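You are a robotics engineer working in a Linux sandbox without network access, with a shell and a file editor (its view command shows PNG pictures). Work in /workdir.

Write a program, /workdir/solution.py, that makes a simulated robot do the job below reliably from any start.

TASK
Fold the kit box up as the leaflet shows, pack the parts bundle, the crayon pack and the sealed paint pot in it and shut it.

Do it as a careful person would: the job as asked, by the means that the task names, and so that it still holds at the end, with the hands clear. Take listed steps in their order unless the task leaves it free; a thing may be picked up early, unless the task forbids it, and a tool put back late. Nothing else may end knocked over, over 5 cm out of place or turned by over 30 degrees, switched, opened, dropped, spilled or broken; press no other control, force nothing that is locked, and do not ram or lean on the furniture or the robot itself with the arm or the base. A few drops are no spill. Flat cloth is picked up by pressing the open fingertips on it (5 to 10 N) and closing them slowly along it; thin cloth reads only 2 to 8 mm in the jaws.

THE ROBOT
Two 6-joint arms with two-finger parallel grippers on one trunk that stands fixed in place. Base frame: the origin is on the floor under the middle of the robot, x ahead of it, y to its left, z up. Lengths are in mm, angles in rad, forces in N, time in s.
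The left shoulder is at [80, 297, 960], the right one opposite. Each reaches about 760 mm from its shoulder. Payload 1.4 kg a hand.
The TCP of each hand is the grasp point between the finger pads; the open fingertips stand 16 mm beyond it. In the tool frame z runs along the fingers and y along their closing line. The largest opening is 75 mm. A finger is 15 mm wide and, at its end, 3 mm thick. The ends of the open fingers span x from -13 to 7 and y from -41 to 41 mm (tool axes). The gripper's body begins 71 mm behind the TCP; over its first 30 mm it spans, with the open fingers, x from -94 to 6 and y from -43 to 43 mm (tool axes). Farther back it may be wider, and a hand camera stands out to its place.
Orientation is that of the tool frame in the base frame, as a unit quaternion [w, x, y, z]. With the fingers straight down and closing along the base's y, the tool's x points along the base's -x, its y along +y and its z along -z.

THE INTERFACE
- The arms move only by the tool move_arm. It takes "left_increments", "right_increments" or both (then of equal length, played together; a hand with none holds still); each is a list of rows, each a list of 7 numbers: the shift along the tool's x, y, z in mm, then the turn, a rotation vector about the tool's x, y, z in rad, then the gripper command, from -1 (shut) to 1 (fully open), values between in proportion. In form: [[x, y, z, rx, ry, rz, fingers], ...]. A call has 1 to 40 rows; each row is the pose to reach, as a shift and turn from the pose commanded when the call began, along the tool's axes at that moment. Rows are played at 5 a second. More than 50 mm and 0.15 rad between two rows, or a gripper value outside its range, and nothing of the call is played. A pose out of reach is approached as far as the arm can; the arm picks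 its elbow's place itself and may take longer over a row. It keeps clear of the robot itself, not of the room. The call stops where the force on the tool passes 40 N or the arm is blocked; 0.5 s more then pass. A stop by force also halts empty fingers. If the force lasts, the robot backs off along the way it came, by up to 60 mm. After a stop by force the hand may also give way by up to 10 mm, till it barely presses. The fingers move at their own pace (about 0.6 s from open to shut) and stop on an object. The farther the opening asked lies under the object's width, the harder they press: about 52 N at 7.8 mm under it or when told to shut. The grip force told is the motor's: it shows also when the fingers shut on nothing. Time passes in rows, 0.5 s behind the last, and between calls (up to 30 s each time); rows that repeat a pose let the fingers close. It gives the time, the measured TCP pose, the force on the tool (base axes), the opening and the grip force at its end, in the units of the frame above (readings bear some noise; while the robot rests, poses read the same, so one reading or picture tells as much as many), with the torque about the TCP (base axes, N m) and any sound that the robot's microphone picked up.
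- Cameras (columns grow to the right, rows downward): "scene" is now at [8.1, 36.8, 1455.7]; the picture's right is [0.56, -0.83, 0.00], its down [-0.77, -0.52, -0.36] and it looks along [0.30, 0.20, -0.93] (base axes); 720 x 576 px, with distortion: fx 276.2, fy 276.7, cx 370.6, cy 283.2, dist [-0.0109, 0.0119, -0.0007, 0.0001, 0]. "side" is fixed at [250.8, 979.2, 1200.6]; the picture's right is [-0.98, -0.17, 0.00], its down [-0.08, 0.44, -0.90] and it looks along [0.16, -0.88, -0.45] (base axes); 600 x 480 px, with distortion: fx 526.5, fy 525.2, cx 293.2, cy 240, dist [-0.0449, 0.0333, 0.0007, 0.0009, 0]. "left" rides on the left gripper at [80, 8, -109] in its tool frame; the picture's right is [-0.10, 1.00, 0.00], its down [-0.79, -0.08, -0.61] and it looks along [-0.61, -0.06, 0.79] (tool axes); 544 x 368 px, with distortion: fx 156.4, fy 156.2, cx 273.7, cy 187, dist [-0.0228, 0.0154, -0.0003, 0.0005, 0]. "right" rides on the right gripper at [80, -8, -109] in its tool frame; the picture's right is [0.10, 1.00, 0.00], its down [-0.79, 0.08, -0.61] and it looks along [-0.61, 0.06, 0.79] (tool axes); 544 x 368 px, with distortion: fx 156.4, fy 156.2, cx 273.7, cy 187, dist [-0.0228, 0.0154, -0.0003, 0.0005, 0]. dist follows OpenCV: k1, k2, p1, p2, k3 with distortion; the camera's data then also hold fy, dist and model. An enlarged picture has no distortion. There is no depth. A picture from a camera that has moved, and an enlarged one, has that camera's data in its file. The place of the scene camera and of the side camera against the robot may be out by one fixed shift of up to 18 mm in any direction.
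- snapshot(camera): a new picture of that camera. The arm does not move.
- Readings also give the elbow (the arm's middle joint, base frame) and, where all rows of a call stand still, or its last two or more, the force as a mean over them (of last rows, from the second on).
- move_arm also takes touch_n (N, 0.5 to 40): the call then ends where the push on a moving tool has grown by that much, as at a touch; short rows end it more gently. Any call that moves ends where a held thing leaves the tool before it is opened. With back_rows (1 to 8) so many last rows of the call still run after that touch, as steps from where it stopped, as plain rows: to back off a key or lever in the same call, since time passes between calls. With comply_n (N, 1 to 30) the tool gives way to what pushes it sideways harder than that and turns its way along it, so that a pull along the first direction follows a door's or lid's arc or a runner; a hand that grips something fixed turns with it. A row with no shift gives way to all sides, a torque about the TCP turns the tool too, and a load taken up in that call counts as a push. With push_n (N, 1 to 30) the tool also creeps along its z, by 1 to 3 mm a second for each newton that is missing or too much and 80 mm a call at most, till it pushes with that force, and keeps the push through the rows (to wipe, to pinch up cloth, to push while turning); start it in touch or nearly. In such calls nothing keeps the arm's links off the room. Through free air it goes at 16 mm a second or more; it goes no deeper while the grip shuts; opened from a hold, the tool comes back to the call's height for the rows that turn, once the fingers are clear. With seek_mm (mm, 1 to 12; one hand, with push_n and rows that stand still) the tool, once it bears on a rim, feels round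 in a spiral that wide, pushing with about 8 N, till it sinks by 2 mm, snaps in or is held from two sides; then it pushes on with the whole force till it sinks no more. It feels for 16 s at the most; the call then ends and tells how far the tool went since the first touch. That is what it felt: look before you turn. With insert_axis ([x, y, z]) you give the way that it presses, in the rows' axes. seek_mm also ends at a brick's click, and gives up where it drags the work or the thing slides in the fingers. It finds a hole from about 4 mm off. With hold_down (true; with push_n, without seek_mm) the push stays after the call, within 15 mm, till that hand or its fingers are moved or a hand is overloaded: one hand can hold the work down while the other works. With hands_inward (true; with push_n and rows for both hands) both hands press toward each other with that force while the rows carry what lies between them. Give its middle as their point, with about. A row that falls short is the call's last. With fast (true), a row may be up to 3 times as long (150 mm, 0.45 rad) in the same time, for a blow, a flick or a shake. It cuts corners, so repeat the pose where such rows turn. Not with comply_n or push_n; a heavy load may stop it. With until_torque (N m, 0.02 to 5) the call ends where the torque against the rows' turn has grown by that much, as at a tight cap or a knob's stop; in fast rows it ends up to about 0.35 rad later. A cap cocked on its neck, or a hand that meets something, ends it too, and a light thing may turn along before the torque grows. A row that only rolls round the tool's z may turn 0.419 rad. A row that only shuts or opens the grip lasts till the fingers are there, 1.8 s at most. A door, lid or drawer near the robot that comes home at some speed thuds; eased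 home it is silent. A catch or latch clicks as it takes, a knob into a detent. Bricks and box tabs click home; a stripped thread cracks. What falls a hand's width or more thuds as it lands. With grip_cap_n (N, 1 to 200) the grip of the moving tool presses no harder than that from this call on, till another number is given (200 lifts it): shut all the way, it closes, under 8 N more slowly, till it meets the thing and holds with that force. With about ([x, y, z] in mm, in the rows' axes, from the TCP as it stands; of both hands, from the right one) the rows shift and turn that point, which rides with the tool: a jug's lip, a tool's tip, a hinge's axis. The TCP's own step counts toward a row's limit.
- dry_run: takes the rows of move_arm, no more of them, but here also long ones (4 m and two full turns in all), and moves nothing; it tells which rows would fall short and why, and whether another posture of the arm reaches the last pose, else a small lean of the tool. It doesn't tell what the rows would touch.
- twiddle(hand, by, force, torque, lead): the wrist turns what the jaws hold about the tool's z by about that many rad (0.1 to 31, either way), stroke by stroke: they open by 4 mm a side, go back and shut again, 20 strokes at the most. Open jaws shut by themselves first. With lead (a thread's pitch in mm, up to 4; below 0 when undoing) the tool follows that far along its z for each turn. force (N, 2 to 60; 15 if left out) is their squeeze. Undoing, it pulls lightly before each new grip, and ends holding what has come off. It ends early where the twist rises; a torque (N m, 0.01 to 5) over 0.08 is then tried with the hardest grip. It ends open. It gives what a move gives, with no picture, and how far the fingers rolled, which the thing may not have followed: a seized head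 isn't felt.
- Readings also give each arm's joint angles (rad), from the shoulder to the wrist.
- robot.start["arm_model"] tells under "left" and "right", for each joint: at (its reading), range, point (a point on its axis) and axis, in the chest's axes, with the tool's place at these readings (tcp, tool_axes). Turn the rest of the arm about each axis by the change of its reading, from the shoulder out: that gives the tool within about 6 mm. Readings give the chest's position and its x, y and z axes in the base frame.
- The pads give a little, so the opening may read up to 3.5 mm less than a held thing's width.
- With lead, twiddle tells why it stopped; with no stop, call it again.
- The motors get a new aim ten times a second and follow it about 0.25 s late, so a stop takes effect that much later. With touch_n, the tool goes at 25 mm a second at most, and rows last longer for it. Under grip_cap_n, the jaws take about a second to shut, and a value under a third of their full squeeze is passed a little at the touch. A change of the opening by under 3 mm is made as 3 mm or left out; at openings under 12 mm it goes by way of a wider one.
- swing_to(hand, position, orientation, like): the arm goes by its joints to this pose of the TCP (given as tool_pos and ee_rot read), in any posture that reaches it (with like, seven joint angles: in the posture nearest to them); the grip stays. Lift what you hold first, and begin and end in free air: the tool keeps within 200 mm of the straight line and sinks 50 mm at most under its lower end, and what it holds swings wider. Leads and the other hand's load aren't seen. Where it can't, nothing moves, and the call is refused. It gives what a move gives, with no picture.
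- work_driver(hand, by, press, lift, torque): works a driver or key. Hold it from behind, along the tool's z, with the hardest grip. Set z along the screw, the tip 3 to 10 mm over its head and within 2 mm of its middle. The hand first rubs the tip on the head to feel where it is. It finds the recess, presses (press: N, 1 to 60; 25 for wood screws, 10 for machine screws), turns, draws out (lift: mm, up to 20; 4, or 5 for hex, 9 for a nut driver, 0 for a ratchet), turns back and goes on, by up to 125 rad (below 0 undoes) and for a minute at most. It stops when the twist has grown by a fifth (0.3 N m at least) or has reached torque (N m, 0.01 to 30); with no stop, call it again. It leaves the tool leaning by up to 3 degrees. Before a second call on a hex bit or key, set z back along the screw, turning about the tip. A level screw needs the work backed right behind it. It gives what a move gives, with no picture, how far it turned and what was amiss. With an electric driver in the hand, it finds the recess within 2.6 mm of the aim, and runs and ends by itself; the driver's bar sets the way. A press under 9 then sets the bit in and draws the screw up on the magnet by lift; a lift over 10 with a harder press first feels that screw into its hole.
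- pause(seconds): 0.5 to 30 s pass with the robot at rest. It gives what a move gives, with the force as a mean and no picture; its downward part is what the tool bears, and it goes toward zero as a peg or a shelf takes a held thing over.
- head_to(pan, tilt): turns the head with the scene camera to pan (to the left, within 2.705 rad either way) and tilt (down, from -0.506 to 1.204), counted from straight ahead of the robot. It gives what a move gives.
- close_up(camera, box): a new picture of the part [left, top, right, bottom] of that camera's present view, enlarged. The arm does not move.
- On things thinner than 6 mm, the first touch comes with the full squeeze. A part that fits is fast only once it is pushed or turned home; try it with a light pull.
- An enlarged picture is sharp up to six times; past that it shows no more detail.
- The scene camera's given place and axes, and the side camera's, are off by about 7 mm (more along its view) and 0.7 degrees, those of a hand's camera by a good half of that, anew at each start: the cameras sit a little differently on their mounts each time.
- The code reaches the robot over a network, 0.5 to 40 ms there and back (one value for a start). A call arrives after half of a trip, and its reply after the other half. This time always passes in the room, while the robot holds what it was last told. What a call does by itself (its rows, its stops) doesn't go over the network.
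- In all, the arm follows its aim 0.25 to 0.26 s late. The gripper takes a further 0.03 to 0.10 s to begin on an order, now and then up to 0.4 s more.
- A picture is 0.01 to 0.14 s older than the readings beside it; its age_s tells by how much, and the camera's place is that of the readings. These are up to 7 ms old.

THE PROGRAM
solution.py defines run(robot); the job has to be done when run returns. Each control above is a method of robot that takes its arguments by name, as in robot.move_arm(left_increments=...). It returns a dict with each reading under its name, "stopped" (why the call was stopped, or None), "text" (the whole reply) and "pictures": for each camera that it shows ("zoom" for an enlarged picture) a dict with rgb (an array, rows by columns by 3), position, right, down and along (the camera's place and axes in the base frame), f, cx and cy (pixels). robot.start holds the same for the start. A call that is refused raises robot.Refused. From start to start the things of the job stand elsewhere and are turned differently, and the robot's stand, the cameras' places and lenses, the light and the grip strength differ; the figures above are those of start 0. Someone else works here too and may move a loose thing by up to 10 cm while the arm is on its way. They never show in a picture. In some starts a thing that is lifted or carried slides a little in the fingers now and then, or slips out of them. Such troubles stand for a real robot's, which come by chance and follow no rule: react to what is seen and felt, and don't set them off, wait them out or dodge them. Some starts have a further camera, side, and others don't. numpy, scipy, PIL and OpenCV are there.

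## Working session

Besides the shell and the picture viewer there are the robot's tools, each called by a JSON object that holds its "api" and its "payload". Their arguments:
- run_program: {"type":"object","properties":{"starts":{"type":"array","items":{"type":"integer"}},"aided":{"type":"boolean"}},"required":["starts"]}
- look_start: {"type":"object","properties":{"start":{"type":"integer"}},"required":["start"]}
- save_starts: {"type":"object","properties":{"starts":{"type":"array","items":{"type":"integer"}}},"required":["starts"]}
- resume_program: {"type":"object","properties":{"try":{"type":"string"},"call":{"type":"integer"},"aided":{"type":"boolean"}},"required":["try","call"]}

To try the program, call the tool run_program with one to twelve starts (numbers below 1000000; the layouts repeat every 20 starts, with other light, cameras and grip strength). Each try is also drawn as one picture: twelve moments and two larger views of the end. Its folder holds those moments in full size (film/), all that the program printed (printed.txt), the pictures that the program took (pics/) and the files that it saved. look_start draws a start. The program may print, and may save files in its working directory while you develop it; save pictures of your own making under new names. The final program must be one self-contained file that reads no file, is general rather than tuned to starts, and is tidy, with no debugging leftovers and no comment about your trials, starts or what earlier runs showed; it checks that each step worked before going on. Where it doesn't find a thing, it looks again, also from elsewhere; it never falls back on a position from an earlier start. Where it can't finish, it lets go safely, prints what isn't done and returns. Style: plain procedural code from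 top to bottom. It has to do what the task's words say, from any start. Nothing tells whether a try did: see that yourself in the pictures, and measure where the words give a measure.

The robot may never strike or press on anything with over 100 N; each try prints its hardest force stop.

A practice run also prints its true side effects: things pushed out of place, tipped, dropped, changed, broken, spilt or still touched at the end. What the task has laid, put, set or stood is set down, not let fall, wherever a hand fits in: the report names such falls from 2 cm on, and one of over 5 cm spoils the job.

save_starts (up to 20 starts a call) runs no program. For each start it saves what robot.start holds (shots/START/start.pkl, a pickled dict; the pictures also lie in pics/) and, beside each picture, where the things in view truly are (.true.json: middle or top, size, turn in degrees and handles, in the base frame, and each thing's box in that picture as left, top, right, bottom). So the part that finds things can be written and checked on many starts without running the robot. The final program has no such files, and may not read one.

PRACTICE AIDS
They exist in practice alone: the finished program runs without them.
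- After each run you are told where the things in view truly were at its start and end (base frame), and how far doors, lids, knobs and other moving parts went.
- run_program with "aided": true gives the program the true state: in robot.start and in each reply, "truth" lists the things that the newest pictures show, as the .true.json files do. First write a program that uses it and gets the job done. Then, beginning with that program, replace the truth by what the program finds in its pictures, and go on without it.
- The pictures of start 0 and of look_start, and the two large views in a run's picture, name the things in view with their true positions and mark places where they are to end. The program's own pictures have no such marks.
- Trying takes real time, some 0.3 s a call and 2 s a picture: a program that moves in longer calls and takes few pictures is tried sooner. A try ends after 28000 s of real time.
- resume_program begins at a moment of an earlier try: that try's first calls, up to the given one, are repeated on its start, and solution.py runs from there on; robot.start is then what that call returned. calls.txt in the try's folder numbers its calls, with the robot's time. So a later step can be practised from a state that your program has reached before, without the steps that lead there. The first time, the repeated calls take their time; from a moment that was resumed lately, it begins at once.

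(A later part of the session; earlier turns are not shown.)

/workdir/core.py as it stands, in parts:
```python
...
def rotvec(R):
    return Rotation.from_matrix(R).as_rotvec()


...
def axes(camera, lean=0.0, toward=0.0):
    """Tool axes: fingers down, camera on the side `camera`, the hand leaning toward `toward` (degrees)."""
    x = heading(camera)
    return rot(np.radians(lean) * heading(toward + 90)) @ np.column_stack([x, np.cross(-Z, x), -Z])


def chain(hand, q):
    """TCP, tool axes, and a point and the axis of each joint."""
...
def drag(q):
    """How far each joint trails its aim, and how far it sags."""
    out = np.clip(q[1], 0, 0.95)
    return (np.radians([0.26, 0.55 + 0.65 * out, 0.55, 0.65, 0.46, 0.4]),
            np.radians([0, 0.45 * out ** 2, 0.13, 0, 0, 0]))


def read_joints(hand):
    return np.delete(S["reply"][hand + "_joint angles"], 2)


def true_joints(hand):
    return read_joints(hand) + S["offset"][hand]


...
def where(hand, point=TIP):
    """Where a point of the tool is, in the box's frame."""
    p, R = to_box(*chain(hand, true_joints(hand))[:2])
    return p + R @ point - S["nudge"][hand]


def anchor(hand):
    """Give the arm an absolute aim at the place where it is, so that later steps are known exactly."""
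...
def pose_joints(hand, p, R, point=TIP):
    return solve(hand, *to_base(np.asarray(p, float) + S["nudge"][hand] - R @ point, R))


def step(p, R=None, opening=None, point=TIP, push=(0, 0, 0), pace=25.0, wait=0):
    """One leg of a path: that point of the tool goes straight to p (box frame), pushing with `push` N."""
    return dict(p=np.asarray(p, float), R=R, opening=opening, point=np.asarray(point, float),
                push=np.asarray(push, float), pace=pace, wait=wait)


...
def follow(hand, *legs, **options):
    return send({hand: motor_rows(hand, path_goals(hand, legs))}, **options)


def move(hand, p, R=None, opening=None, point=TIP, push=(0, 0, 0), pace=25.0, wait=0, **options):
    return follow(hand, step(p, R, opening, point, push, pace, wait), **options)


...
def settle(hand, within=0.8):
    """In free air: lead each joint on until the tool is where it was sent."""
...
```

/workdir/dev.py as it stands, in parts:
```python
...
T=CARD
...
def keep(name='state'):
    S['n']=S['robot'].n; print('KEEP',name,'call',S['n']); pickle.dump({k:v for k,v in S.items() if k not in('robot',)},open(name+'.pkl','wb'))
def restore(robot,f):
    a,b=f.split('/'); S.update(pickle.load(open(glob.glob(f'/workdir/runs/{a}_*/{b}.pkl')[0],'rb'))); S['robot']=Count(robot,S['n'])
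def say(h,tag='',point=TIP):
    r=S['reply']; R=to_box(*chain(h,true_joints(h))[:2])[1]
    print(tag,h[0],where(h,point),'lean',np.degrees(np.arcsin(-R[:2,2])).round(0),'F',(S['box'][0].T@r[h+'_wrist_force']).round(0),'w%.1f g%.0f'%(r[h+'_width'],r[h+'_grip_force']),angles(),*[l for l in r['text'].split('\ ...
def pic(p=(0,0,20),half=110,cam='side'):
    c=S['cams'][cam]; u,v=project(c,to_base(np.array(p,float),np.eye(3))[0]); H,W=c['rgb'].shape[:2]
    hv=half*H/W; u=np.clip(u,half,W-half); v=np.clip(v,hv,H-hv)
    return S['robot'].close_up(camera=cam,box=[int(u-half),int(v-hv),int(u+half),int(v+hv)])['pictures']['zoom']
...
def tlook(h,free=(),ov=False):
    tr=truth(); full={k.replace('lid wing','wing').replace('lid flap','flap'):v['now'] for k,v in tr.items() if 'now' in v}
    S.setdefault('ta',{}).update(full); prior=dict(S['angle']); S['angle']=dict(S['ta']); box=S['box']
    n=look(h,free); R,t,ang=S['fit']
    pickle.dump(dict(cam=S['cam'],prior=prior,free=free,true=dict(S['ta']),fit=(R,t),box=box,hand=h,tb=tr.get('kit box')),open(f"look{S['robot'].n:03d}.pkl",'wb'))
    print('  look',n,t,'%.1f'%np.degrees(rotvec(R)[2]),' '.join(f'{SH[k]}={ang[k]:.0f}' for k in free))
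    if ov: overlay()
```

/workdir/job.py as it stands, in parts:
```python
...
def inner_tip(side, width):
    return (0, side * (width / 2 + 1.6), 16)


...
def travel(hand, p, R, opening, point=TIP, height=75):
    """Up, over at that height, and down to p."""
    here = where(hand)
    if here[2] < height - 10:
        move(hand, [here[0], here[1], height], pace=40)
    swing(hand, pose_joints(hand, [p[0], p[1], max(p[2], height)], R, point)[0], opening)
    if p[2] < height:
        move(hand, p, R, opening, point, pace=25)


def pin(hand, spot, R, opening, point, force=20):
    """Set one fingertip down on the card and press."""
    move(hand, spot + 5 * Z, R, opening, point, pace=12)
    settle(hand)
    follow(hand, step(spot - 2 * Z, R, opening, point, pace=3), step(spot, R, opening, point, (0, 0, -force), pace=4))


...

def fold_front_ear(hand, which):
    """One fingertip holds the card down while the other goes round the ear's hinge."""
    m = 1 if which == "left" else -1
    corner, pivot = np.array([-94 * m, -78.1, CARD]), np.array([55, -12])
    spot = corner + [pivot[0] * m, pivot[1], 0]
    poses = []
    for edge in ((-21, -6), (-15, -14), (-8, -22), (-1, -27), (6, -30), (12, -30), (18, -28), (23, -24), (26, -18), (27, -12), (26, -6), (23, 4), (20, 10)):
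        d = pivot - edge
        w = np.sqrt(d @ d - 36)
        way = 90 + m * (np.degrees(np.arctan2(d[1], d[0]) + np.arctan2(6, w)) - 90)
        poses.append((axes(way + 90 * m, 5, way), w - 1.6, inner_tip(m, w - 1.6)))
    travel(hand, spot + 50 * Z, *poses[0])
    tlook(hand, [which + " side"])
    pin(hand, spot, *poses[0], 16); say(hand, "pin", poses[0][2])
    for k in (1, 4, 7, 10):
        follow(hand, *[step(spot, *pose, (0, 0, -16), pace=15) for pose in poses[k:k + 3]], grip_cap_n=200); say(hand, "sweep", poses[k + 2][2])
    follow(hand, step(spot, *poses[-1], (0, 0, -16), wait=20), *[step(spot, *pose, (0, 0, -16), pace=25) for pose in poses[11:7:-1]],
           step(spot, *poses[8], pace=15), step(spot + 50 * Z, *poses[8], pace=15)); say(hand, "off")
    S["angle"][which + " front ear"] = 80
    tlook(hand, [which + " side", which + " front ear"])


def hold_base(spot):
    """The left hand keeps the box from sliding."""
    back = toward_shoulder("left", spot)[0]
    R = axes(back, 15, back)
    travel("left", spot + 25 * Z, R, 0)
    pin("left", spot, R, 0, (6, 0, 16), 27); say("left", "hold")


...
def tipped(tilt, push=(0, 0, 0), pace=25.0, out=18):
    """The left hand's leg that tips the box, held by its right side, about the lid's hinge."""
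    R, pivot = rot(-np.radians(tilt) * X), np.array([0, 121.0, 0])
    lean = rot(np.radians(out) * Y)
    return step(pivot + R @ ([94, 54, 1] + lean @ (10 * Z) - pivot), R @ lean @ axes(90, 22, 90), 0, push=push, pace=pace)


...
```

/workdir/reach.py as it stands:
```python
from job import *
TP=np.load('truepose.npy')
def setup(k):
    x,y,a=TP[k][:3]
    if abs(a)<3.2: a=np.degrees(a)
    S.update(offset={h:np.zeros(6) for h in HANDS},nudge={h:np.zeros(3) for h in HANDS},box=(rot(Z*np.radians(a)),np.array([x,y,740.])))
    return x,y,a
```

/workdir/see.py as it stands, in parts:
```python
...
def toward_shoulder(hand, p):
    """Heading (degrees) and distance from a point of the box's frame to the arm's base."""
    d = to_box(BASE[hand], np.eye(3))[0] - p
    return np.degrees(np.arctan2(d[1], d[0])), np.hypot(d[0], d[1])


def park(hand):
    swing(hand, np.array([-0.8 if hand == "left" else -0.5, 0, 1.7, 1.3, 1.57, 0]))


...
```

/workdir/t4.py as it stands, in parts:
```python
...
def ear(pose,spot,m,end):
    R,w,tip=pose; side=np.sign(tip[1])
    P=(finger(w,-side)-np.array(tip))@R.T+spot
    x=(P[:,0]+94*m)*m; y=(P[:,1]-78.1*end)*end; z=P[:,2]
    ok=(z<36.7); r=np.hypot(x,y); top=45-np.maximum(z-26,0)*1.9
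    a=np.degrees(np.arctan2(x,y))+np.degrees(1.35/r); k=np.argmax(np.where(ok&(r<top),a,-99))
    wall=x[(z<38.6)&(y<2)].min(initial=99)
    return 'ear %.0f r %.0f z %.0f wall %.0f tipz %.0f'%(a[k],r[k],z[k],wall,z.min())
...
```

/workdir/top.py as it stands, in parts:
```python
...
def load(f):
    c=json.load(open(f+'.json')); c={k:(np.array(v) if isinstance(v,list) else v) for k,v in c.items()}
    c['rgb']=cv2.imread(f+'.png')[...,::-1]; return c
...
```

```bash
cd /workdir && python3 - <<'E'
import re
s=open('job.py').read()
a=s.index('def fold_front_ear'); b=s.index('def hold_base')
new='''EAR_PATHS = {  # From the wall's corner, inward and outward: the pinned tip, the lean, and the other tip's way and tilt.
    "front": ((55, 12), 5, ((-20, 12, 0), (-15, 20, 0), (-9, 28, 0), (-3, 33, 0), (4, 36, 0), (10, 36, 0), (16, 34, 0), (21, 30, 0),
                            (25, 24, 0), (28, 18, 0), (28, 12, 0), (26, 1, 0), (24, -5, 0))),
    "back": ((56, 20), 14, ((-15, 35, 20), (-6, 37, 20), (3, 38, 20), (11, 38, 20), (19, 35, 20), (26, 29, 20), (30, 20, 15),
                            (30, 10, 10), (27, 0, 5), (24, -8, 0), (21, -14, 0), (18, -19, 0), (16, -22, 0)))}


def fold_ear(hand, which, end):
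    """One fingertip holds the card down while the other goes round the ear's hinge."""
    flip = np.array([1 if which == "left" else -1, 1 if end == "back" else -1])
    pivot, lean, path = EAR_PATHS[end]
    spot, poses = np.array([*(flip * (np.array([-94, 78.1]) + pivot)), CARD]), []
    for x, y, tilt in path:
        d = flip * np.subtract(pivot, (x, y))
        way, w = np.degrees(np.arctan2(d[1], d[0])), np.hypot(*d) / np.cos(np.radians(lean)) - 1.6
        poses.append((axes(way + 90 * flip[0], lean, way) @ rot(-np.radians(tilt) * Y), w,
                      np.add(inner_tip(flip[0], w), [min(tilt, 6), 0, 0])))
    travel(hand, spot + 50 * Z, *poses[0])
    tlook(hand, [which + " side"])
    pin(hand, spot, *poses[0], 16); say(hand, "pin", poses[0][2])
    for k in (1, 4, 7, 10):
        follow(hand, *[step(spot, *pose, (0, 0, -16), pace=15) for pose in poses[k:k + 3]], grip_cap_n=200); say(hand, "sweep", poses[k + 2][2])
    follow(hand, step(spot, *poses[-1], (0, 0, -16), wait=25), *[step(spot, *pose, (0, 0, -16), pace=25) for pose in poses[11:6:-1]],
           step(spot, *poses[7], pace=15), step(spot + 50 * Z, *poses[7], pace=15)); say(hand, "off")
    S["angle"][f"{which} {end} ear"] = 80
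    tlook(hand, [which + " side", f"{which} {end} ear"])


'''
s=s[:a]+new+s[b:]
open('job.py','w').write(s)
E
python3 - <<'E'
from t4 import *
# old front poses -> pad-centre positions
pivot=np.array([55,-12])
for edge in ((-21, -6), (-15, -14), (-8, -22), (-1, -27), (6, -30), (12, -30), (18, -28), (23, -24), (26, -18), (27, -12), (26, -6), (23, 4), (20, 10)):
    d=pivot-edge; w=np.sqrt(d@d-36); way=np.arctan2(d[1],d[0])+np.arctan2(6,w)
    p=pivot-w*np.array([np.cos(way),np.sin(way)]); print((round(p[0]),round(-p[1]),0),end=', ')
print()
for end in ('front','back'):
  m=1; e=1 if end=='back' else -1; flip=np.array([m,e]); pivot,lean,path=EAR_PATHS[end]
  spot=np.array([*(flip * (np.array([-94, 78.1]) + pivot)), CARD])
  for x,y,tilt in path:
        d = flip * np.subtract(pivot, (x, y))
        way, w = np.degrees(np.arctan2(d[1], d[0])), np.hypot(*d) / np.cos(np.radians(lean)) - 1.6
        p=(axes(way + 90 * flip[0], lean, way) @ rot(-np.radians(tilt) * Y), w, np.add(inner_tip(flip[0], w), [min(tilt, 6), 0, 0]))
        print(end,(x,y),'w %.0f'%w,ear(p,spot,m,e))
E
cat > solution.py <<'E'
import sys; sys.path.insert(0,'/workdir')
from job import *
def probe(hand,poses):
    p0,R0=chain(hand,S['aim'][hand])[:2]
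    rows=[[*(R0.T@(p-p0)).tolist(),*rotvec(R0.T@R).tolist(),0.0] for p,R in poses]
    return S['robot'].dry_run(**{hand+'_increments':rows})['text']
def run(robot):
    restore(robot,'063/state')
    move('right',[-60,-100,120],pace=40); park('right')
    p,R=tipped(0,out=0)['p'],tipped(0,out=0)['R']
    follow('left',step(p,R,40,wait=3),step(p-60*R[:,2],R,40)); say('left','free')
    S['angle'].update({'front wall':90,'wall top':85,'inner wall':95,'left front ear':90,'right front ear':90,'left side':90,'right side':90})
    for which in ('left','right'): fold_ear('left',which,'back')
    pic((0,40,20),110)
    keep('back')
    print(probe('left',[(np.array([x,100,760.]),axes(90)) for x in range(300,100,-10)]))
E
```

```text
(-21, 12, 0), (-14, 20, 0), (-7, 28, 0), (1, 33, 0), (9, 35, 0), (15, 35, 0), (21, 33, 0), (26, 29, 0), (28, 24, 0), (28, 18, 0), (26, 12, 0), (21, 2, 0), (18, -5, 0), 
front (-20, 12) w 74 ear -25 r 40 z 27 wall 99 tipz 9
front (-15, 20) w 69 ear -13 r 44 z 26 wall 99 tipz 9
front (-9, 28) w 65 ear -3 r 44 z 26 wall 99 tipz 8
front (-3, 33) w 60 ear 5 r 45 z 21 wall 99 tipz 8
front (4, 36) w 55 ear 14 r 44 z 26 wall 99 tipz 8
front (10, 36) w 50 ear 21 r 45 z 23 wall 99 tipz 7
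front (16, 34) w 43 ear 31 r 31 z 33 wall 99 tipz 7
front (21, 30) w 37 ear 43 r 31 z 33 wall 99 tipz 6
front (25, 24) w 31 ear 58 r 31 z 33 wall 99 tipz 6
front (28, 18) w 26 ear 71 r 31 z 33 wall 99 tipz 5
front (28, 12) w 26 ear 81 r 31 z 33 wall 99 tipz 5
front (26, 1) w 30 ear 108 r 25 z 36 wall 21 tipz 5
front (24, -5) w 34 ear 121 r 26 z 35 wall 16 tipz 6
back (-15, 35) w 73 ear -17 r 39 z 28 wall 99 tipz 21
back (-6, 37) w 65 ear -2 r 40 z 28 wall 99 tipz 19
back (3, 38) w 56 ear 11 r 30 z 34 wall 99 tipz 17
back (11, 38) w 48 ear 30 r 20 z 36 wall 99 tipz 15
back (19, 35) w 40 ear 55 r 22 z 36 wall 99 tipz 13
back (26, 29) w 31 ear 78 r 27 z 36 wall 99 tipz 11
back (30, 20) w 25 ear 98 r 30 z 32 wall 29 tipz 9
back (30, 10) w 27 ear 109 r 40 z 29 wall 31 tipz 10
back (27, 0) w 35 ear 118 r 43 z 26 wall 24 tipz 11
back (24, -8) w 42 ear 125 r 42 z 27 wall 18 tipz 13
back (21, -14) w 49 ear 134 r 32 z 16 wall 15 tipz 15
back (18, -19) w 55 ear 150 r 21 z 17 wall 11 tipz 16
back (16, -22) w 58 ear 158 r 22 z 18 wall 9 tipz 17
```

{"api": "resume_program", "payload": {"try": "063_start18", "call": 168, "aided": true}}

```text
start 18: the program ran to its end; ended at 319 s after 34 calls; force stops 0; side effects: none; picture: runs/064_start18/film.png
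truly, at the start (base frame, mm): kit box middle [376.0, 122.0, 741.0], turned 35.0 degrees; parts bundle middle [658.0, -39.0, 755.0], turned -37.0 degrees; kit box inside top [375.0, 123.0, 743.0], turned 35.0 degrees; crayon pack middle [610.0, -103.0, 755.0], turned -37.0 degrees; sealed paint pot middle [563.0, -168.0, 759.0], turned -37.0 degrees; kit box left side middle [284.0, 57.0, 741.0], turned to 0.0 degrees (shut 90.0, open 0.0); kit box left front ear middle [342.0, -25.0, 741.0], turned to 0.0 degrees (shut 90.0, open 0.0); kit box back wall middle [319.0, 204.0, 741.0], turned to -0.0 degrees (shut 90.0, open 0.0); kit box left back ear middle [227.0, 139.0, 741.0], turned to 0.0 degrees (shut 90.0, open 0.0); kit box front wall middle [434.0, 40.0, 741.0], turned to -0.0 degrees (shut 90.0, open 0.0); kit box wall top middle [446.0, 22.0, 741.0], turned to 0.0 degrees (shut 90.0, open 0.0); kit box right side middle [468.0, 187.0, 741.0], turned to 0.0 degrees (shut 90.0, open 0.0); kit box inner wall middle [459.0, 4.0, 741.0], turned to 0.0 degrees (shut 90.0, open 0.0); kit box lid middle [264.0, 282.0, 741.0], turned to 0.0 degrees (shut 90.0, open 0.0); kit box right back ear middle [411.0, 268.0, 741.0], turned to 0.0 degrees (shut 90.0, open 0.0); kit box left lid wing middle [178.0, 225.0, 741.0], turned to 0.0 degrees (shut 90.0, open 0.0)
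truly, at the end (base frame, mm): kit box middle [406.0, 113.0, 742.0], turned 35.0 degrees; parts bundle middle [658.0, -39.0, 755.0], turned -37.0 degrees; kit box inside top [405.0, 115.0, 743.0], turned 35.0 degrees; crayon pack middle [610.0, -103.0, 755.0], turned -37.0 degrees; sealed paint pot middle [563.0, -168.0, 759.0], turned -37.0 degrees; kit box right back ear middle [418.0, 223.0, 759.0], turned to 78.1 degrees (shut 90.0, open 0.0); kit box back wall middle [349.0, 196.0, 742.0], turned to -0.2 degrees (shut 90.0, open 0.0); kit box right side middle [483.0, 167.0, 760.0], turned to 91.8 degrees (shut 90.0, open 0.0); kit box right lid wing middle [378.0, 334.0, 751.0], turned to 1.3 degrees (shut 90.0, open 0.0); kit box lid middle [295.0, 273.0, 751.0], turned to 7.0 degrees (shut 90.0, open 0.0); kit box left back ear middle [300.0, 138.0, 760.0], turned to 81.4 degrees (shut 90.0, open 0.0); kit box left side middle [329.0, 60.0, 760.0], turned to 90.4 degrees (shut 90.0, open 0.0); kit box wall top middle [451.0, 49.0, 779.0], turned to 80.9 degrees (shut 90.0, open 0.0); kit box inner wall middle [449.0, 52.0, 761.0], turned to 97.8 degrees (shut 90.0, open 0.0); kit box front wall middle [453.0, 46.0, 760.0], turned to 89.3 degrees (shut 90.0, open 0.0); kit box left lid wing middle [208.0, 216.0, 751.0], turned to 0.2 degrees (shut 90.0, open 0.0)
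truly, parts that move: kit box left side turns from 90 (shut) to 0 (open) degrees: 0 at the start, 0 to 90.5 on the way, 90.4 at the end; kit box left front ear turns from 90 (shut) to 0 (open) degrees: 0 at the start, 0 to 89.5 on the way, 89.5 at the end; kit box back wall turns from 90 (shut) to 0 (open) degrees: -0 at the start, -1 to 1.8 on the way, -0.2 at the end; kit box left back ear turns from 90 (shut) to 0 (open) degrees: 0 at the start, -1.1 to 140.6 on the way, 81.4 at the end; kit box front wall turns from 90 (shut) to 0 (open) degrees: -0 at the start, -0 to 89.6 on the way, 89.3 at the end; kit box wall top turns from 90 (shut) to 0 (open) degrees: 0 at the start, 0 to 80.9 on the way, 80.9 at the end; kit box right side turns from 90 (shut) to 0 (open) degrees: 0 at the start, 0 to 92.1 on the way, 91.8 at the end; kit box inner wall turns from 90 (shut) to 0 (open) degrees: 0 at the start, 0 to 101.9 on the way, 97.8 at the end
free l [102.6  71.   78.8] lean [-2. 23.] F [ 1. -2. -4.] w39.9 g0 BW=-1 LID=7 box 397,121,742 34 t0
  look 86 [ 4.3 -5.   0.3] -1.3 LS=84
pin l [-32.8 104.7   2.8] lean [16. 16.] F [ 0. -3.  4.] w73.0 g0 
sweep l [-37.5 107.5   1.6] lean [20. 12.] F [-6.  1. 11.] w47.9 g0 LBE=28 box 395,121,741 34 t0
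sweep l [-40.9 109.1   1.6] lean [15. 13.] F [-2.  3. 12.] w25.5 g0 LS=90 LBE=80
sweep l [-33.3 104.5   1.6] lean [10.  8.] F [-6.  5. 10.] w41.8 g0 LBE=117 box 396,122,741 34 t0
sweep l [-33.4 103.6   2.4] lean [9. 9.] F [ 1. -1.  7.] w57.4 g0 LBE=141
off l [-42.7  82.4  64. ] lean [ 8. 16.] F [ 0. -1. -3.] w27.4 g0 LBE=82 box 399,117,742 35 t0
  look 111 [-0.2 -5.9  0.2] 1.1 LS=84 LBE=82
  look 116 [ 0.9  1.7 -0.2] 0.3 RS=88
pin l [ 35.3 108.    1.9] lean [-16.  15.] F [-2.  0.  6.] w72.6 g0  box 398,117,742 35 t0
sweep l [ 40.2 111.6   1.3] lean [-20.  11.] F [ 2.  2. 12.] w48.3 g0 RBE=11 box 399,119,742 35 t0
sweep l [ 47.5 121.6   3.9] lean [-16.  10.] F [-1.  4. 13.] w25.5 g2 RBE=48 BW=2 box 400,120,744 35 t2
sweep l [ 38.1 112.8   1.8] lean [-10.   6.] F [ 1.  1. 11.] w41.8 g0 RBE=108 BW=-0 box 400,116,742 35 t0
sweep l [ 39.3 113.8   1.8] lean [-9.  7.] F [-3.  4. 12.] w57.8 g0 RBE=135
off l [62.1 84.9 67.4] lean [-12.  15.] F [ 0.  1. -2.] w27.0 g0 RBE=78 box 406,113,742 35 t0
  look 116 [ 3.9 -7.7 -0.1] -0.1 RS=92 RBE=79
KEEP back call 201
left hand would fall short: row 12, 13, 14, 15, 16, 17, 18, 19, 20 (row 12: the arm would meet the robot's body; short by 12.0 mm and 0.0 rad; no clear posture reaches the last pose from here)
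```

```bash
cd /workdir && python3 - <<'E'
s=open('job.py').read()
s=s.replace('''((-20, 12, 0), (-15, 20, 0), (-9, 28, 0), (-3, 33, 0), (4, 36, 0), (10, 36, 0), (16, 34, 0), (21, 30, 0),
                            (25, 24, 0), (28, 18, 0), (28, 12, 0), (26, 1, 0), (24, -5, 0))''','''((-21, 12, 0), (-14, 20, 0), (-7, 28, 0), (1, 33, 0), (9, 35, 0), (15, 35, 0), (21, 33, 0), (26, 29, 0),
                            (28, 24, 0), (28, 18, 0), (26, 12, 0), (21, 2, 0), (18, -5, 0))''')
open('job.py','w').write(s)
E
cat > solution.py <<'E'
import sys; sys.path.insert(0,'/workdir')
from job import *
def dump(tag,tip,h='left'):
    band,sag=drag(S['goal'][h]); q=true_joints(h); tcp,R,pts,sp=chain(h,q)
    J=np.cross(sp,tcp+R@np.array(tip)-pts)/1000
    tau=(S['aim'][h]+sag-read_joints(h))*STIFF
    F=np.linalg.lstsq(J/ (band*STIFF)[:,None],tau/(band*STIFF),rcond=None)[0]
    print(tag,where(h,tip),'F',(S['box'][0].T@S['reply'][h+'_wrist_force']).round(0),'mine',(S['box'][0].T@F).round(0),'err',np.degrees(q-S['goal'][h]),'fric',((tau-J@F)/STIFF/band).round(1))
def run(robot):
    restore(robot,'064/back'); h='left'
    R=axes(83,14,-7)@rot(-np.radians(20)*Y); w=73; tip=np.add(inner_tip(1,w),[6,0,0]); spot=np.array([-10,105,CARD])
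    travel(h,spot+50*Z,R,w,tip)
    move(h,spot+5*Z,R,w,tip,pace=12); dump('above',tip)
    settle(h); dump('settle',tip)
    move(h,spot-2*Z,R,w,tip,pace=3); dump('touch',tip)
    for f in (4,8,16,27):
        move(h,spot,R,w,tip,(0,0,-f),pace=4); dump(f'push{f}',tip)
    print(np.degrees(S['goal'][h]),np.degrees(S['load'][h]/STIFF),np.degrees(S['lead'][h]))
    move(h,spot,R,w,tip,(0,0,-27),wait=10); dump('wait',tip)
    move(h,spot,R,w,tip,pace=15); dump('unload',tip)
    move(h,spot+30*Z,R,w,tip,pace=15); dump('up',tip)
E
```

```text
(no output)
```

{"api": "resume_program", "payload": {"try": "064_start18", "call": 201, "aided": true}}

```text
start 18: the program ran to its end; ended at 335 s after 14 calls; force stops 0; side effects: none; picture: runs/065_start18/film.png
truly, at the start (base frame, mm): kit box middle [376.0, 122.0, 741.0], turned 35.0 degrees; parts bundle middle [658.0, -39.0, 755.0], turned -37.0 degrees; kit box inside top [375.0, 123.0, 743.0], turned 35.0 degrees; crayon pack middle [610.0, -103.0, 755.0], turned -37.0 degrees; sealed paint pot middle [563.0, -168.0, 759.0], turned -37.0 degrees; kit box left side middle [284.0, 57.0, 741.0], turned to 0.0 degrees (shut 90.0, open 0.0); kit box left front ear middle [342.0, -25.0, 741.0], turned to 0.0 degrees (shut 90.0, open 0.0); kit box back wall middle [319.0, 204.0, 741.0], turned to -0.0 degrees (shut 90.0, open 0.0); kit box left back ear middle [227.0, 139.0, 741.0], turned to 0.0 degrees (shut 90.0, open 0.0); kit box front wall middle [434.0, 40.0, 741.0], turned to -0.0 degrees (shut 90.0, open 0.0); kit box wall top middle [446.0, 22.0, 741.0], turned to 0.0 degrees (shut 90.0, open 0.0); kit box right side middle [468.0, 187.0, 741.0], turned to 0.0 degrees (shut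 90.0, open 0.0); kit box inner wall middle [459.0, 4.0, 741.0], turned to 0.0 degrees (shut 90.0, open 0.0); kit box lid middle [264.0, 282.0, 741.0], turned to 0.0 degrees (shut 90.0, open 0.0); kit box right back ear middle [411.0, 268.0, 741.0], turned to 0.0 degrees (shut 90.0, open 0.0); kit box left lid wing middle [178.0, 225.0, 741.0], turned to 0.0 degrees (shut 90.0, open 0.0)
truly, at the end (base frame, mm): kit box middle [406.0, 113.0, 742.0], turned 35.0 degrees; parts bundle middle [658.0, -39.0, 755.0], turned -37.0 degrees; kit box inside top [405.0, 115.0, 743.0], turned 35.0 degrees; crayon pack middle [610.0, -103.0, 755.0], turned -37.0 degrees; sealed paint pot middle [563.0, -168.0, 759.0], turned -37.0 degrees; kit box left back ear middle [300.0, 138.0, 760.0], turned to 81.4 degrees (shut 90.0, open 0.0); kit box back wall middle [349.0, 195.0, 742.0], turned to -0.1 degrees (shut 90.0, open 0.0); kit box lid middle [295.0, 273.0, 751.0], turned to 7.1 degrees (shut 90.0, open 0.0); kit box right back ear middle [419.0, 223.0, 759.0], turned to 78.0 degrees (shut 90.0, open 0.0); kit box left side middle [329.0, 60.0, 760.0], turned to 90.4 degrees (shut 90.0, open 0.0); kit box left lid wing middle [209.0, 216.0, 751.0], turned to 0.2 degrees (shut 90.0, open 0.0); kit box right side middle [483.0, 167.0, 760.0], turned to 91.8 degrees (shut 90.0, open 0.0); kit box right lid wing middle [378.0, 334.0, 752.0], turned to 1.3 degrees (shut 90.0, open 0.0); kit box inner wall middle [449.0, 52.0, 761.0], turned to 97.8 degrees (shut 90.0, open 0.0); kit box wall top middle [451.0, 49.0, 779.0], turned to 81.0 degrees (shut 90.0, open 0.0); kit box lid flap middle [244.0, 347.0, 762.0], turned to 1.3 degrees (shut 90.0, open 0.0)
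truly, parts that move: kit box left side turns from 90 (shut) to 0 (open) degrees: 0 at the start, 0 to 90.5 on the way, 90.4 at the end; kit box left front ear turns from 90 (shut) to 0 (open) degrees: 0 at the start, 0 to 89.5 on the way, 89.5 at the end; kit box back wall turns from 90 (shut) to 0 (open) degrees: -0 at the start, -1 to 1.8 on the way, -0.1 at the end; kit box left back ear turns from 90 (shut) to 0 (open) degrees: 0 at the start, -1.1 to 140.6 on the way, 81.4 at the end; kit box front wall turns from 90 (shut) to 0 (open) degrees: -0 at the start, -0 to 89.3 on the way, 89.3 at the end; kit box wall top turns from 90 (shut) to 0 (open) degrees: 0 at the start, 0 to 81 on the way, 81 at the end; kit box right side turns from 90 (shut) to 0 (open) degrees: 0 at the start, 0 to 92.1 on the way, 91.8 at the end; kit box inner wall turns from 90 (shut) to 0 (open) degrees: 0 at the start, 0 to 97.8 on the way, 97.8 at the end
above [  0.6 100.4  15.7] F [-1. -1.  2.] mine [ -1.  -2. -10.] err [-0.4 -1.4 -0.6  0.2  1.1 -1. ] fric [-1.1  0.4  0.1 -1.3 -0.1  3.4]
settle [ -3.8 104.3  11.1] F [-2.  2.  2.] mine [-2. -2. -9.] err [-0.2 -0.7 -0.1  0.   1.  -0.9] fric [ 0.6  0.3 -0.3 -1.2  0.4  3.3]
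touch [ -1.4 101.1   7.5] F [-1.  0.  2.] mine [-1. -2. -9.] err [-0.3 -1.3 -0.3  0.1  0.9 -1.3] fric [ 0.5  0.4 -0.3 -1.5  0.4  4. ]
push4 [ -3.8 105.4   8. ] F [ 1. -1. -2.] mine [-1. -1. -5.] err [-0.4 -1.  -0.3  1.   0.9 -1.4] fric [ 1.3 -0.1  0.1 -1.5  0.7  3.9]
push8 [ -4.  106.6   7.3] F [-1.  0.  1.] mine [-1. -1. -9.] err [-0.3 -0.9 -0.3  1.1  1.2 -1.3] fric [ 0.8 -0.1  0.2 -1.4  0.5  3.6]
push16 [ -7.1 113.3   2. ] F [ 2. -3.  6.] mine [ -2.  -0. -12.] err [-0.3 -0.1  0.2  1.1  1.7 -1.3] fric [ 0.9 -0.   0.1 -1.3  0.6  3.5]
push27 [ -6.9 113.8   1.2] F [ 0. -2. 14.] mine [ -2.   0. -23.] err [-0.3  0.1  0.2  1.1  1.8 -1.5] fric [ 1.2 -0.1  0.2 -1.5  0.7  3.9]
[ 17.8  21.3 134.1  18.7  66.4 -39.3] [0.  5.1 3.3 2.  2.6 0.1] [ 0.3 -0.8 -0.   0.7 -0.5  0.4]
wait [ -7.3 114.3   1.2] F [-1. -2. 14.] mine [ -2.   0. -23.] err [-0.3  0.1  0.2  1.2  1.8 -1.5] fric [ 1.2 -0.1  0.2 -1.5  0.7  3.9]
unload [ -2.1 104.3   8.2] F [ 1. -3. -1.] mine [-2. -1. -2.] err [-0.4 -0.7 -0.9  1.4  1.1 -1.6] fric [ 1.  -0.7  0.9 -1.9  0.7  4.4]
up [ 0.2 99.7 40.1] F [ 1. -0. -4.] mine [-2. -0. -0.] err [-0.2 -1.1 -0.7  0.1  1.1 -1.5] fric [ 0.5  0.3 -0.2 -1.4  0.4  3.7]
```

```bash
cd /workdir && python3 - <<'E'
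from job import *
import pickle,glob
for f in ('022/cal','061/sides','061/ears','061/tipped','061/raised','061/over','061/die','061/state','063/state','064/back'):
    a,b=f.split('/'); S.update(pickle.load(open(glob.glob(f'runs/{a}_*/{b}.pkl')[0],'rb')))
    print(f,*[f"{h} lag {np.degrees(S['aim'][h]-read_joints(h))} lead {np.degrees(S['lead'][h])}" for h in HANDS])
E
sed -n 165,201p runs/064_start18/calls.txt | cut -c1-170
```

```text
022/cal left lag [ 0.3 -0.9 -0.5  0.5  0.4  0.3] lead [ 0.3 -0.9 -0.6  0.6  0.5  0.4] right lag [-0.2 -0.5  0.1  0.8 -0.4  0.4] lead [-0.3 -0.9  0.6  0.6 -0.5  0.4]
061/sides left lag [-0.1 -0.8 -0.9  0.7 -0.3 -0. ] lead [-0.3 -1.1 -0.6  0.7 -0.5 -0.4] right lag [-0.2 -0.4 -0.1  0.7 -0.4  0.4] lead [-0.3 -0.9  0.6  0.6 -0.5  0.4]
061/ears left lag [ 0.2 -1.3 -0.8  0.7 -0.4 -0.3] lead [ 0.3 -1.2 -0.6  0.7 -0.5 -0.4] right lag [-0.2 -0.4 -0.1  0.7 -0.4  0.4] lead [-0.3 -0.9  0.6  0.6 -0.5  0.4]
061/tipped left lag [-0.3 -0.8  0.2 -0.4 -1.  -1. ] lead [-0.3 -0.9  0.6 -0.7 -0.5 -0.4] right lag [ 0.4 -0.8 -0.2  0.3  0.2  1.1] lead [ 0.3 -0.4  0.6 -0.7  0.5  0.4]
061/raised left lag [ 0.4  2.2  0.2 -1.7  2.   1.3] lead [ 0.3  1.  -0.6  0.7  0.5  0.4] right lag [ 1.1  0.7 -1.3  0.4 -1.2  1.3] lead [ 0.3  1.2  0.6 -0.7  0.5  0.4]
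061/over left lag [ 0.6  1.4  1.2 -0.6 -1.2  1.4] lead [ 0.3 -0.9  0.6 -0.7  0.5  0.4] right lag [-0.   7.  -0.1 -2.4  1.   0.4] lead [-0.3  1.2 -0.6 -0.  -0.5 -0.4]
061/die left lag [ 0.6  1.4  1.2 -0.5 -0.2  1.4] lead [ 0.3 -0.9  0.6 -0.7  0.5  0.4] right lag [ 0.7 -1.9 -1.2  3.6 -0.3  0.1] lead [ 0.3 -1.2  0.6 -0.7  0.5  0.4]
061/state left lag [ 0.3  1.5  1.2 -0.6 -0.8  1.4] lead [ 0.3 -0.9  0.6 -0.7  0.5  0.4] right lag [ 0.4  1.5  0.2  1.9 -0.2 -0.5] lead [-0.3 -0.6  0.6 -0.6 -0.5 -0.4]
063/state left lag [ 0.3  1.5  1.2 -0.5 -0.3  1.1] lead [ 0.3 -0.9  0.6 -0.7  0.5  0.4] right lag [-0.1 -0.8 -1.1  1.   0.5 -0.2] lead [-0.1 -1.2 -0.6  0.7  0.4  0.4]
064/back left lag [ 0.5  0.6 -0.4  1.5 -1.7  2. ] lead [-0.3 -0.7 -0.6  0.7 -0.5  0.4] right lag [-0.5 -0.1  0.2  0.3 -0.5 -0.6] lead [-0.3 -0.6  0.6  0.7 -0.5 -0.4]
165 259.4 s move_arm
166 260.7 s move_arm
167 262.0 s move_arm
168 264.4 s move_arm
169 265.3 s move_arm
170 269.2 s move_arm
171 271.2 s move_arm
172 272.9 s move_arm
173 273.6 s move_arm
174 273.6 s snapshot
175 275.1 s move_arm
176 276.1 s move_arm
177 277.0 s move_arm
178 277.9 s move_arm
179 279.4 s move_arm
180 280.6 s move_arm
181 282.5 s move_arm
182 285.2 s move_arm
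183 286.4 s move_arm
184 294.5 s move_arm
185 294.5 s snapshot
186 295.4 s move_arm
187 297.1 s move_arm
188 297.9 s move_arm
189 297.9 s snapshot
190 299.4 s move_arm
191 300.3 s move_arm
192 301.2 s move_arm
193 302.1 s move_arm
194 303.7 s move_arm
195 304.8 s move_arm
196 306.7 s move_arm
197 309.5 s move_arm
198 310.6 s move_arm
199 318.9 s move_arm
200 319.0 s snapshot
201 319.1 s close_up
```

```bash
cd /workdir && python3 - <<'E'
s=open('job.py').read()
s=s.replace('''        move(hand, [here[0], here[1], height], pace=40)
''','''        move(hand, [here[0], here[1], height], pace=40)
    anchor(hand)
''')
open('job.py','w').write(s)
E
cat > solution.py <<'E'
import sys; sys.path.insert(0,'/workdir')
from job import *
def run(robot):
    restore(robot,'063/state')
    move('right',[-60,-100,120],pace=40); park('right')
    p,R=tipped(0,out=0)['p'],tipped(0,out=0)['R']
    follow('left',step(p,R,40,wait=3),step(p-60*R[:,2],R,40)); say('left','free')
    S['angle'].update({'front wall':90,'wall top':85,'inner wall':95,'left front ear':90,'right front ear':90,'left side':90,'right side':90})
    for which in ('left','right'): fold_ear('left',which,'back')
    pic((0,40,20),110)
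    keep('back')
E
cat > t5.py <<'E'
from reach import *
def rocked(beta,u,v,lean,hinge_v,z=22):
    R=rot(-np.radians(beta)*X); c=np.array([0,81.5,0.])
    return np.array([0,hinge_v,0.])+R@(np.array([u,v,z])-c), R@axes(90,lean,90)
def plate(h,p,R):
    q,room=pose_joints(h,p,R); tcp,Rb,pts,_=chain(h,q)
    body=[(tcp+Rb@np.array(a),r) for a,r in (((-44,0,-85),52),((-44,0,-130),52),((-44,0,-166),48),((-44,0,-240),45),((80,8,-109),22))]
    d=min(np.hypot(max(b[0]-150,0),max(abs(b[2]-905)-15,0))-r for b,r in body)
    low=min(b[2]-r-740 for b,r in body)
    return room,d,low
if __name__=='__main__':
  for k in range(20):
    setup(k); out=[]
    for u in (94,-94):
      for v,lean in ((0,-15),(-50,0),(-50,-15)):
        r=[plate('left',*rocked(b,u,v,lean,hv)) for b,hv in ((0,81.5),(20,70),(45,20),(70,-40),(92,-60),(45,-80))]
        out.append('%5.2f/%3.0f'%(min(a[0] for a in r),min(a[1] for a in r)))
    print(k,'%.0f %.0f'%toward_shoulder('left',np.zeros(3)),*out)
E
python3 t5.py
```

```text
0 149 303  0.20/172 -1.09/164  0.20/177  0.09/ -1 -1.66/ -9  0.15/ 22
1 121 310  0.43/105 -0.33/ 93  0.31/113 -0.65/-44 -1.32/-45 -0.11/  6
2 82 403  0.04/ 62 -0.38/ 43 -0.32/ 72 -0.02/  3 -0.24/-16 -0.50/ 24
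3 89 299 -0.29/-10 -0.85/-28  0.05/ 16 -0.24/-44 -0.80/-48  0.07/-12
4 102 406 -0.10/127 -0.18/111 -0.57/133  0.01/ 16 -0.41/  0 -0.28/ 33
5 123 282  0.41/103 -0.43/ 94  0.41/111 -1.09/-44 -1.79/-47 -0.22/-17
6 110 363  0.26/107 -0.25/ 91 -0.19/114 -0.21/ -8 -0.70/-23  0.13/ 17
7 114 403 -0.16/169 -0.09/160 -0.60/174 -0.04/  5 -0.49/ -5 -0.06/ 26
8 114 359  0.28/124 -0.23/111 -0.16/131 -0.25/-11 -0.75/-25  0.10/ 16
9 108 310  0.13/ 61 -0.47/ 46  0.30/ 71 -0.55/-44 -1.16/-45 -0.07/ -3
10 156 345  0.19/228 -1.54/222  0.19/233  0.19/ 51 -0.64/ 45  0.19/ 64
11 123 290  0.43/ 85 -0.40/ 73  0.40/ 94 -0.93/-44 -1.65/-45 -0.19/ -3
12 155 311  0.19/215 -1.17/211  0.19/220  0.19/ 32 -0.71/ 28  0.19/ 47
13 91 290 -0.29/-20 -0.88/-38  0.04/ 11 -0.33/-44 -0.92/-45  0.02/ -6
14 103 321  0.05/ 26 -0.50/  8  0.26/ 42 -0.38/-43 -0.92/-45  0.02/  6
15 132 381  0.02/220 -0.03/213 -0.37/224 -0.02/ 41 -0.62/ 35  0.18/ 55
16 116 325  0.32/118 -0.32/109  0.17/125 -0.49/-44 -1.09/-45 -0.04/ -9
17 115 371  0.16/148 -0.18/138 -0.28/154 -0.18/-13 -0.68/-23  0.14/ 15
18 116 363  0.24/141 -0.20/129 -0.20/146 -0.23/-13 -0.73/-25  0.11/ 15
19 126 367  0.16/187 -0.11/180 -0.24/191 -0.16/ 11 -0.73/  4  0.11/ 30
```

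{"api": "resume_program", "payload": {"try": "063_start18", "call": 168, "aided": true}}

```text
start 18: the program ran to its end; ended at 317 s after 30 calls; force stops 0; side effects: none; picture: runs/066_start18/film.png
truly, at the start (base frame, mm): kit box middle [376.0, 122.0, 741.0], turned 35.0 degrees; parts bundle middle [658.0, -39.0, 755.0], turned -37.0 degrees; kit box inside top [375.0, 123.0, 743.0], turned 35.0 degrees; crayon pack middle [610.0, -103.0, 755.0], turned -37.0 degrees; sealed paint pot middle [563.0, -168.0, 759.0], turned -37.0 degrees; kit box left side middle [284.0, 57.0, 741.0], turned to 0.0 degrees (shut 90.0, open 0.0); kit box left front ear middle [342.0, -25.0, 741.0], turned to 0.0 degrees (shut 90.0, open 0.0); kit box back wall middle [319.0, 204.0, 741.0], turned to -0.0 degrees (shut 90.0, open 0.0); kit box left back ear middle [227.0, 139.0, 741.0], turned to 0.0 degrees (shut 90.0, open 0.0); kit box front wall middle [434.0, 40.0, 741.0], turned to -0.0 degrees (shut 90.0, open 0.0); kit box wall top middle [446.0, 22.0, 741.0], turned to 0.0 degrees (shut 90.0, open 0.0); kit box right side middle [468.0, 187.0, 741.0], turned to 0.0 degrees (shut 90.0, open 0.0); kit box inner wall middle [459.0, 4.0, 741.0], turned to 0.0 degrees (shut 90.0, open 0.0); kit box lid middle [264.0, 282.0, 741.0], turned to 0.0 degrees (shut 90.0, open 0.0); kit box right back ear middle [411.0, 268.0, 741.0], turned to 0.0 degrees (shut 90.0, open 0.0); kit box left lid wing middle [178.0, 225.0, 741.0], turned to 0.0 degrees (shut 90.0, open 0.0)
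truly, at the end (base frame, mm): kit box middle [407.0, 103.0, 742.0], turned 34.0 degrees; parts bundle middle [658.0, -39.0, 755.0], turned -37.0 degrees; kit box inside top [406.0, 104.0, 743.0], turned 34.0 degrees; crayon pack middle [610.0, -103.0, 755.0], turned -37.0 degrees; sealed paint pot middle [563.0, -168.0, 759.0], turned -37.0 degrees; kit box right back ear middle [424.0, 209.0, 761.0], turned to 88.6 degrees (shut 90.0, open 0.0); kit box back wall middle [352.0, 187.0, 742.0], turned to -1.4 degrees (shut 90.0, open 0.0); kit box lid middle [299.0, 266.0, 746.0], turned to 4.7 degrees (shut 90.0, open 0.0); kit box right lid wing middle [384.0, 325.0, 747.0], turned to 1.4 degrees (shut 90.0, open 0.0); kit box right side middle [486.0, 155.0, 761.0], turned to 89.2 degrees (shut 90.0, open 0.0); kit box left back ear middle [302.0, 129.0, 761.0], turned to 86.3 degrees (shut 90.0, open 0.0); kit box left side middle [328.0, 51.0, 761.0], turned to 88.0 degrees (shut 90.0, open 0.0); kit box left lid wing middle [212.0, 211.0, 746.0], turned to 0.4 degrees (shut 90.0, open 0.0); kit box lid flap middle [249.0, 341.0, 752.0], turned to 1.3 degrees (shut 90.0, open 0.0); kit box wall top middle [450.0, 37.0, 779.0], turned to 81.0 degrees (shut 90.0, open 0.0); kit box inner wall middle [448.0, 41.0, 761.0], turned to 97.8 degrees (shut 90.0, open 0.0)
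truly, parts that move: kit box left side turns from 90 (shut) to 0 (open) degrees: 0 at the start, 0 to 92.2 on the way, 88 at the end; kit box left front ear turns from 90 (shut) to 0 (open) degrees: 0 at the start, 0 to 89.5 on the way, 89.5 at the end; kit box back wall turns from 90 (shut) to 0 (open) degrees: -0 at the start, -2.4 to 1.9 on the way, -1.4 at the end; kit box left back ear turns from 90 (shut) to 0 (open) degrees: 0 at the start, -1.1 to 149 on the way, 86.3 at the end; kit box front wall turns from 90 (shut) to 0 (open) degrees: -0 at the start, -0 to 89.2 on the way, 89.2 at the end; kit box wall top turns from 90 (shut) to 0 (open) degrees: 0 at the start, 0 to 81 on the way, 81 at the end; kit box right side turns from 90 (shut) to 0 (open) degrees: 0 at the start, 0 to 92.1 on the way, 89.2 at the end; kit box inner wall turns from 90 (shut) to 0 (open) degrees: 0 at the start, 0 to 97.8 on the way, 97.8 at the end
free l [103.3  71.5  78.8] lean [-2. 23.] F [ 0. -1. -3.] w39.9 g0 BW=-1 LID=7 box 397,121,742 34 t0
  look 82 [ 2.6 -5.4  0.3] -1.5 LS=84
pin l [-38.   98.9   1.9] lean [17. 17.] F [-1. -2. 10.] w73.0 g0  box 397,121,741 34 t0
sweep l [-40.7  99.6   1.2] lean [20. 13.] F [-4.  1. 16.] w47.9 g0 LBE=32 box 395,120,742 34 t0
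sweep l [-60.7 117.    3.5] lean [19. 12.] F [-3.  7. 19.] w26.6 g7 LS=92 LBE=48 BW=2 box 397,121,744 34 t2
sweep l [-62.  124.8   2.1] lean [16.  4.] F [-4.  5. 14.] w42.2 g0 LBE=108 BW=-0 LID=3 box 399,120,742 35 t0
sweep l [-58.6 126.4   2.5] lean [14.  5.] F [-0.  3. 13.] w57.0 g0 LS=88 LBE=149 BW=-2 box 401,120,742 35 t0
off l [-52.6  85.7  57.4] lean [10. 15.] F [ 0. -0. -3.] w27.0 g0 WT=81 LBE=86 LID=5 box 405,116,742 36 t0
  look 77 [ 5.3 -9.7  0.4] 2.2 LS=82 LBE=86
  look 119 [ 1.3  1.7 -0.1] 0.0 RS=88
pin l [ 34.3 100.    1.5] lean [-16.  17.] F [ 1. -1.  6.] w73.3 g0 BW=-0 box 405,116,741 36 t0
sweep l [ 36.5 101.7   0.5] lean [-19.  13.] F [ 2.  1. 17.] w48.6 g0 RBE=21 box 406,118,741 36 t0
sweep l [ 53.3 114.8   5.7] lean [-18.  11.] F [-0.  7. 17.] w25.5 g3 RBE=38 BW=2 box 405,115,744 36 t2
sweep l [ 42.7 107.2   1.1] lean [-12.   7.] F [ 2.  4. 14.] w41.4 g0 RBE=111 BW=-0 box 404,108,742 34 t0
sweep l [ 42.5 109.    0.8] lean [-11.   8.] F [-1.  4. 14.] w56.6 g0 RS=89 RBE=152
off l [52.3 89.6 57. ] lean [-9. 14.] F [ 1.  1. -4.] w27.4 g0 RBE=89 box 407,103,742 34 t0
  look 73 [ -5.6 -10.1   0.1] -1.8 RS=90 RBE=89
KEEP back call 198
```

```bash
cd /workdir && cat > solution.py <<'E'
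import sys; sys.path.insert(0,'/workdir')
from job import *
def run(robot):
    restore(robot,'063/state')
    move('right',[-60,-100,120],pace=40); park('right')
    p,R=tipped(0,out=0)['p'],tipped(0,out=0)['R']
    follow('left',step(p,R,40,wait=3),step(p-60*R[:,2],R,40)); say('left','free')
    S['angle'].update({'front wall':90,'wall top':85,'inner wall':95,'left front ear':90,'right front ear':90,'left side':90,'right side':90})
    keep('free')
    hand='left'; flip=np.array([-1,1]); pivot, lean, path = EAR_PATHS['back']
    spot, poses = np.array([*(flip * (np.array([-94, 78.1]) + pivot)), CARD]), []
    for x, y, tilt in path:
        d = flip * np.subtract(pivot, (x, y))
        way, w = np.degrees(np.arctan2(d[1], d[0])), np.hypot(*d) / np.cos(np.radians(lean)) - 1.6
        poses.append((axes(way + 90 * flip[0], lean, way) @ rot(-np.radians(tilt) * Y), w, np.add(inner_tip(flip[0], w), [min(tilt, 6), 0, 0])))
    travel(hand, spot + 50 * Z, *poses[0]); tlook(hand)
    pin(hand, spot, *poses[0], 16); say(hand, "pin", poses[0][2])
    for k in range(1,7):
        follow(hand, step(spot, *poses[k], (0, 0, -16), pace=15), grip_cap_n=200); say(hand, f"sweep{k}", poses[k][2])
        if k in (3,5,6): pic((75,100,20),50); robot.close_up(camera='left',box=[184,120,364,242])
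E
```

```text
(no output)
```

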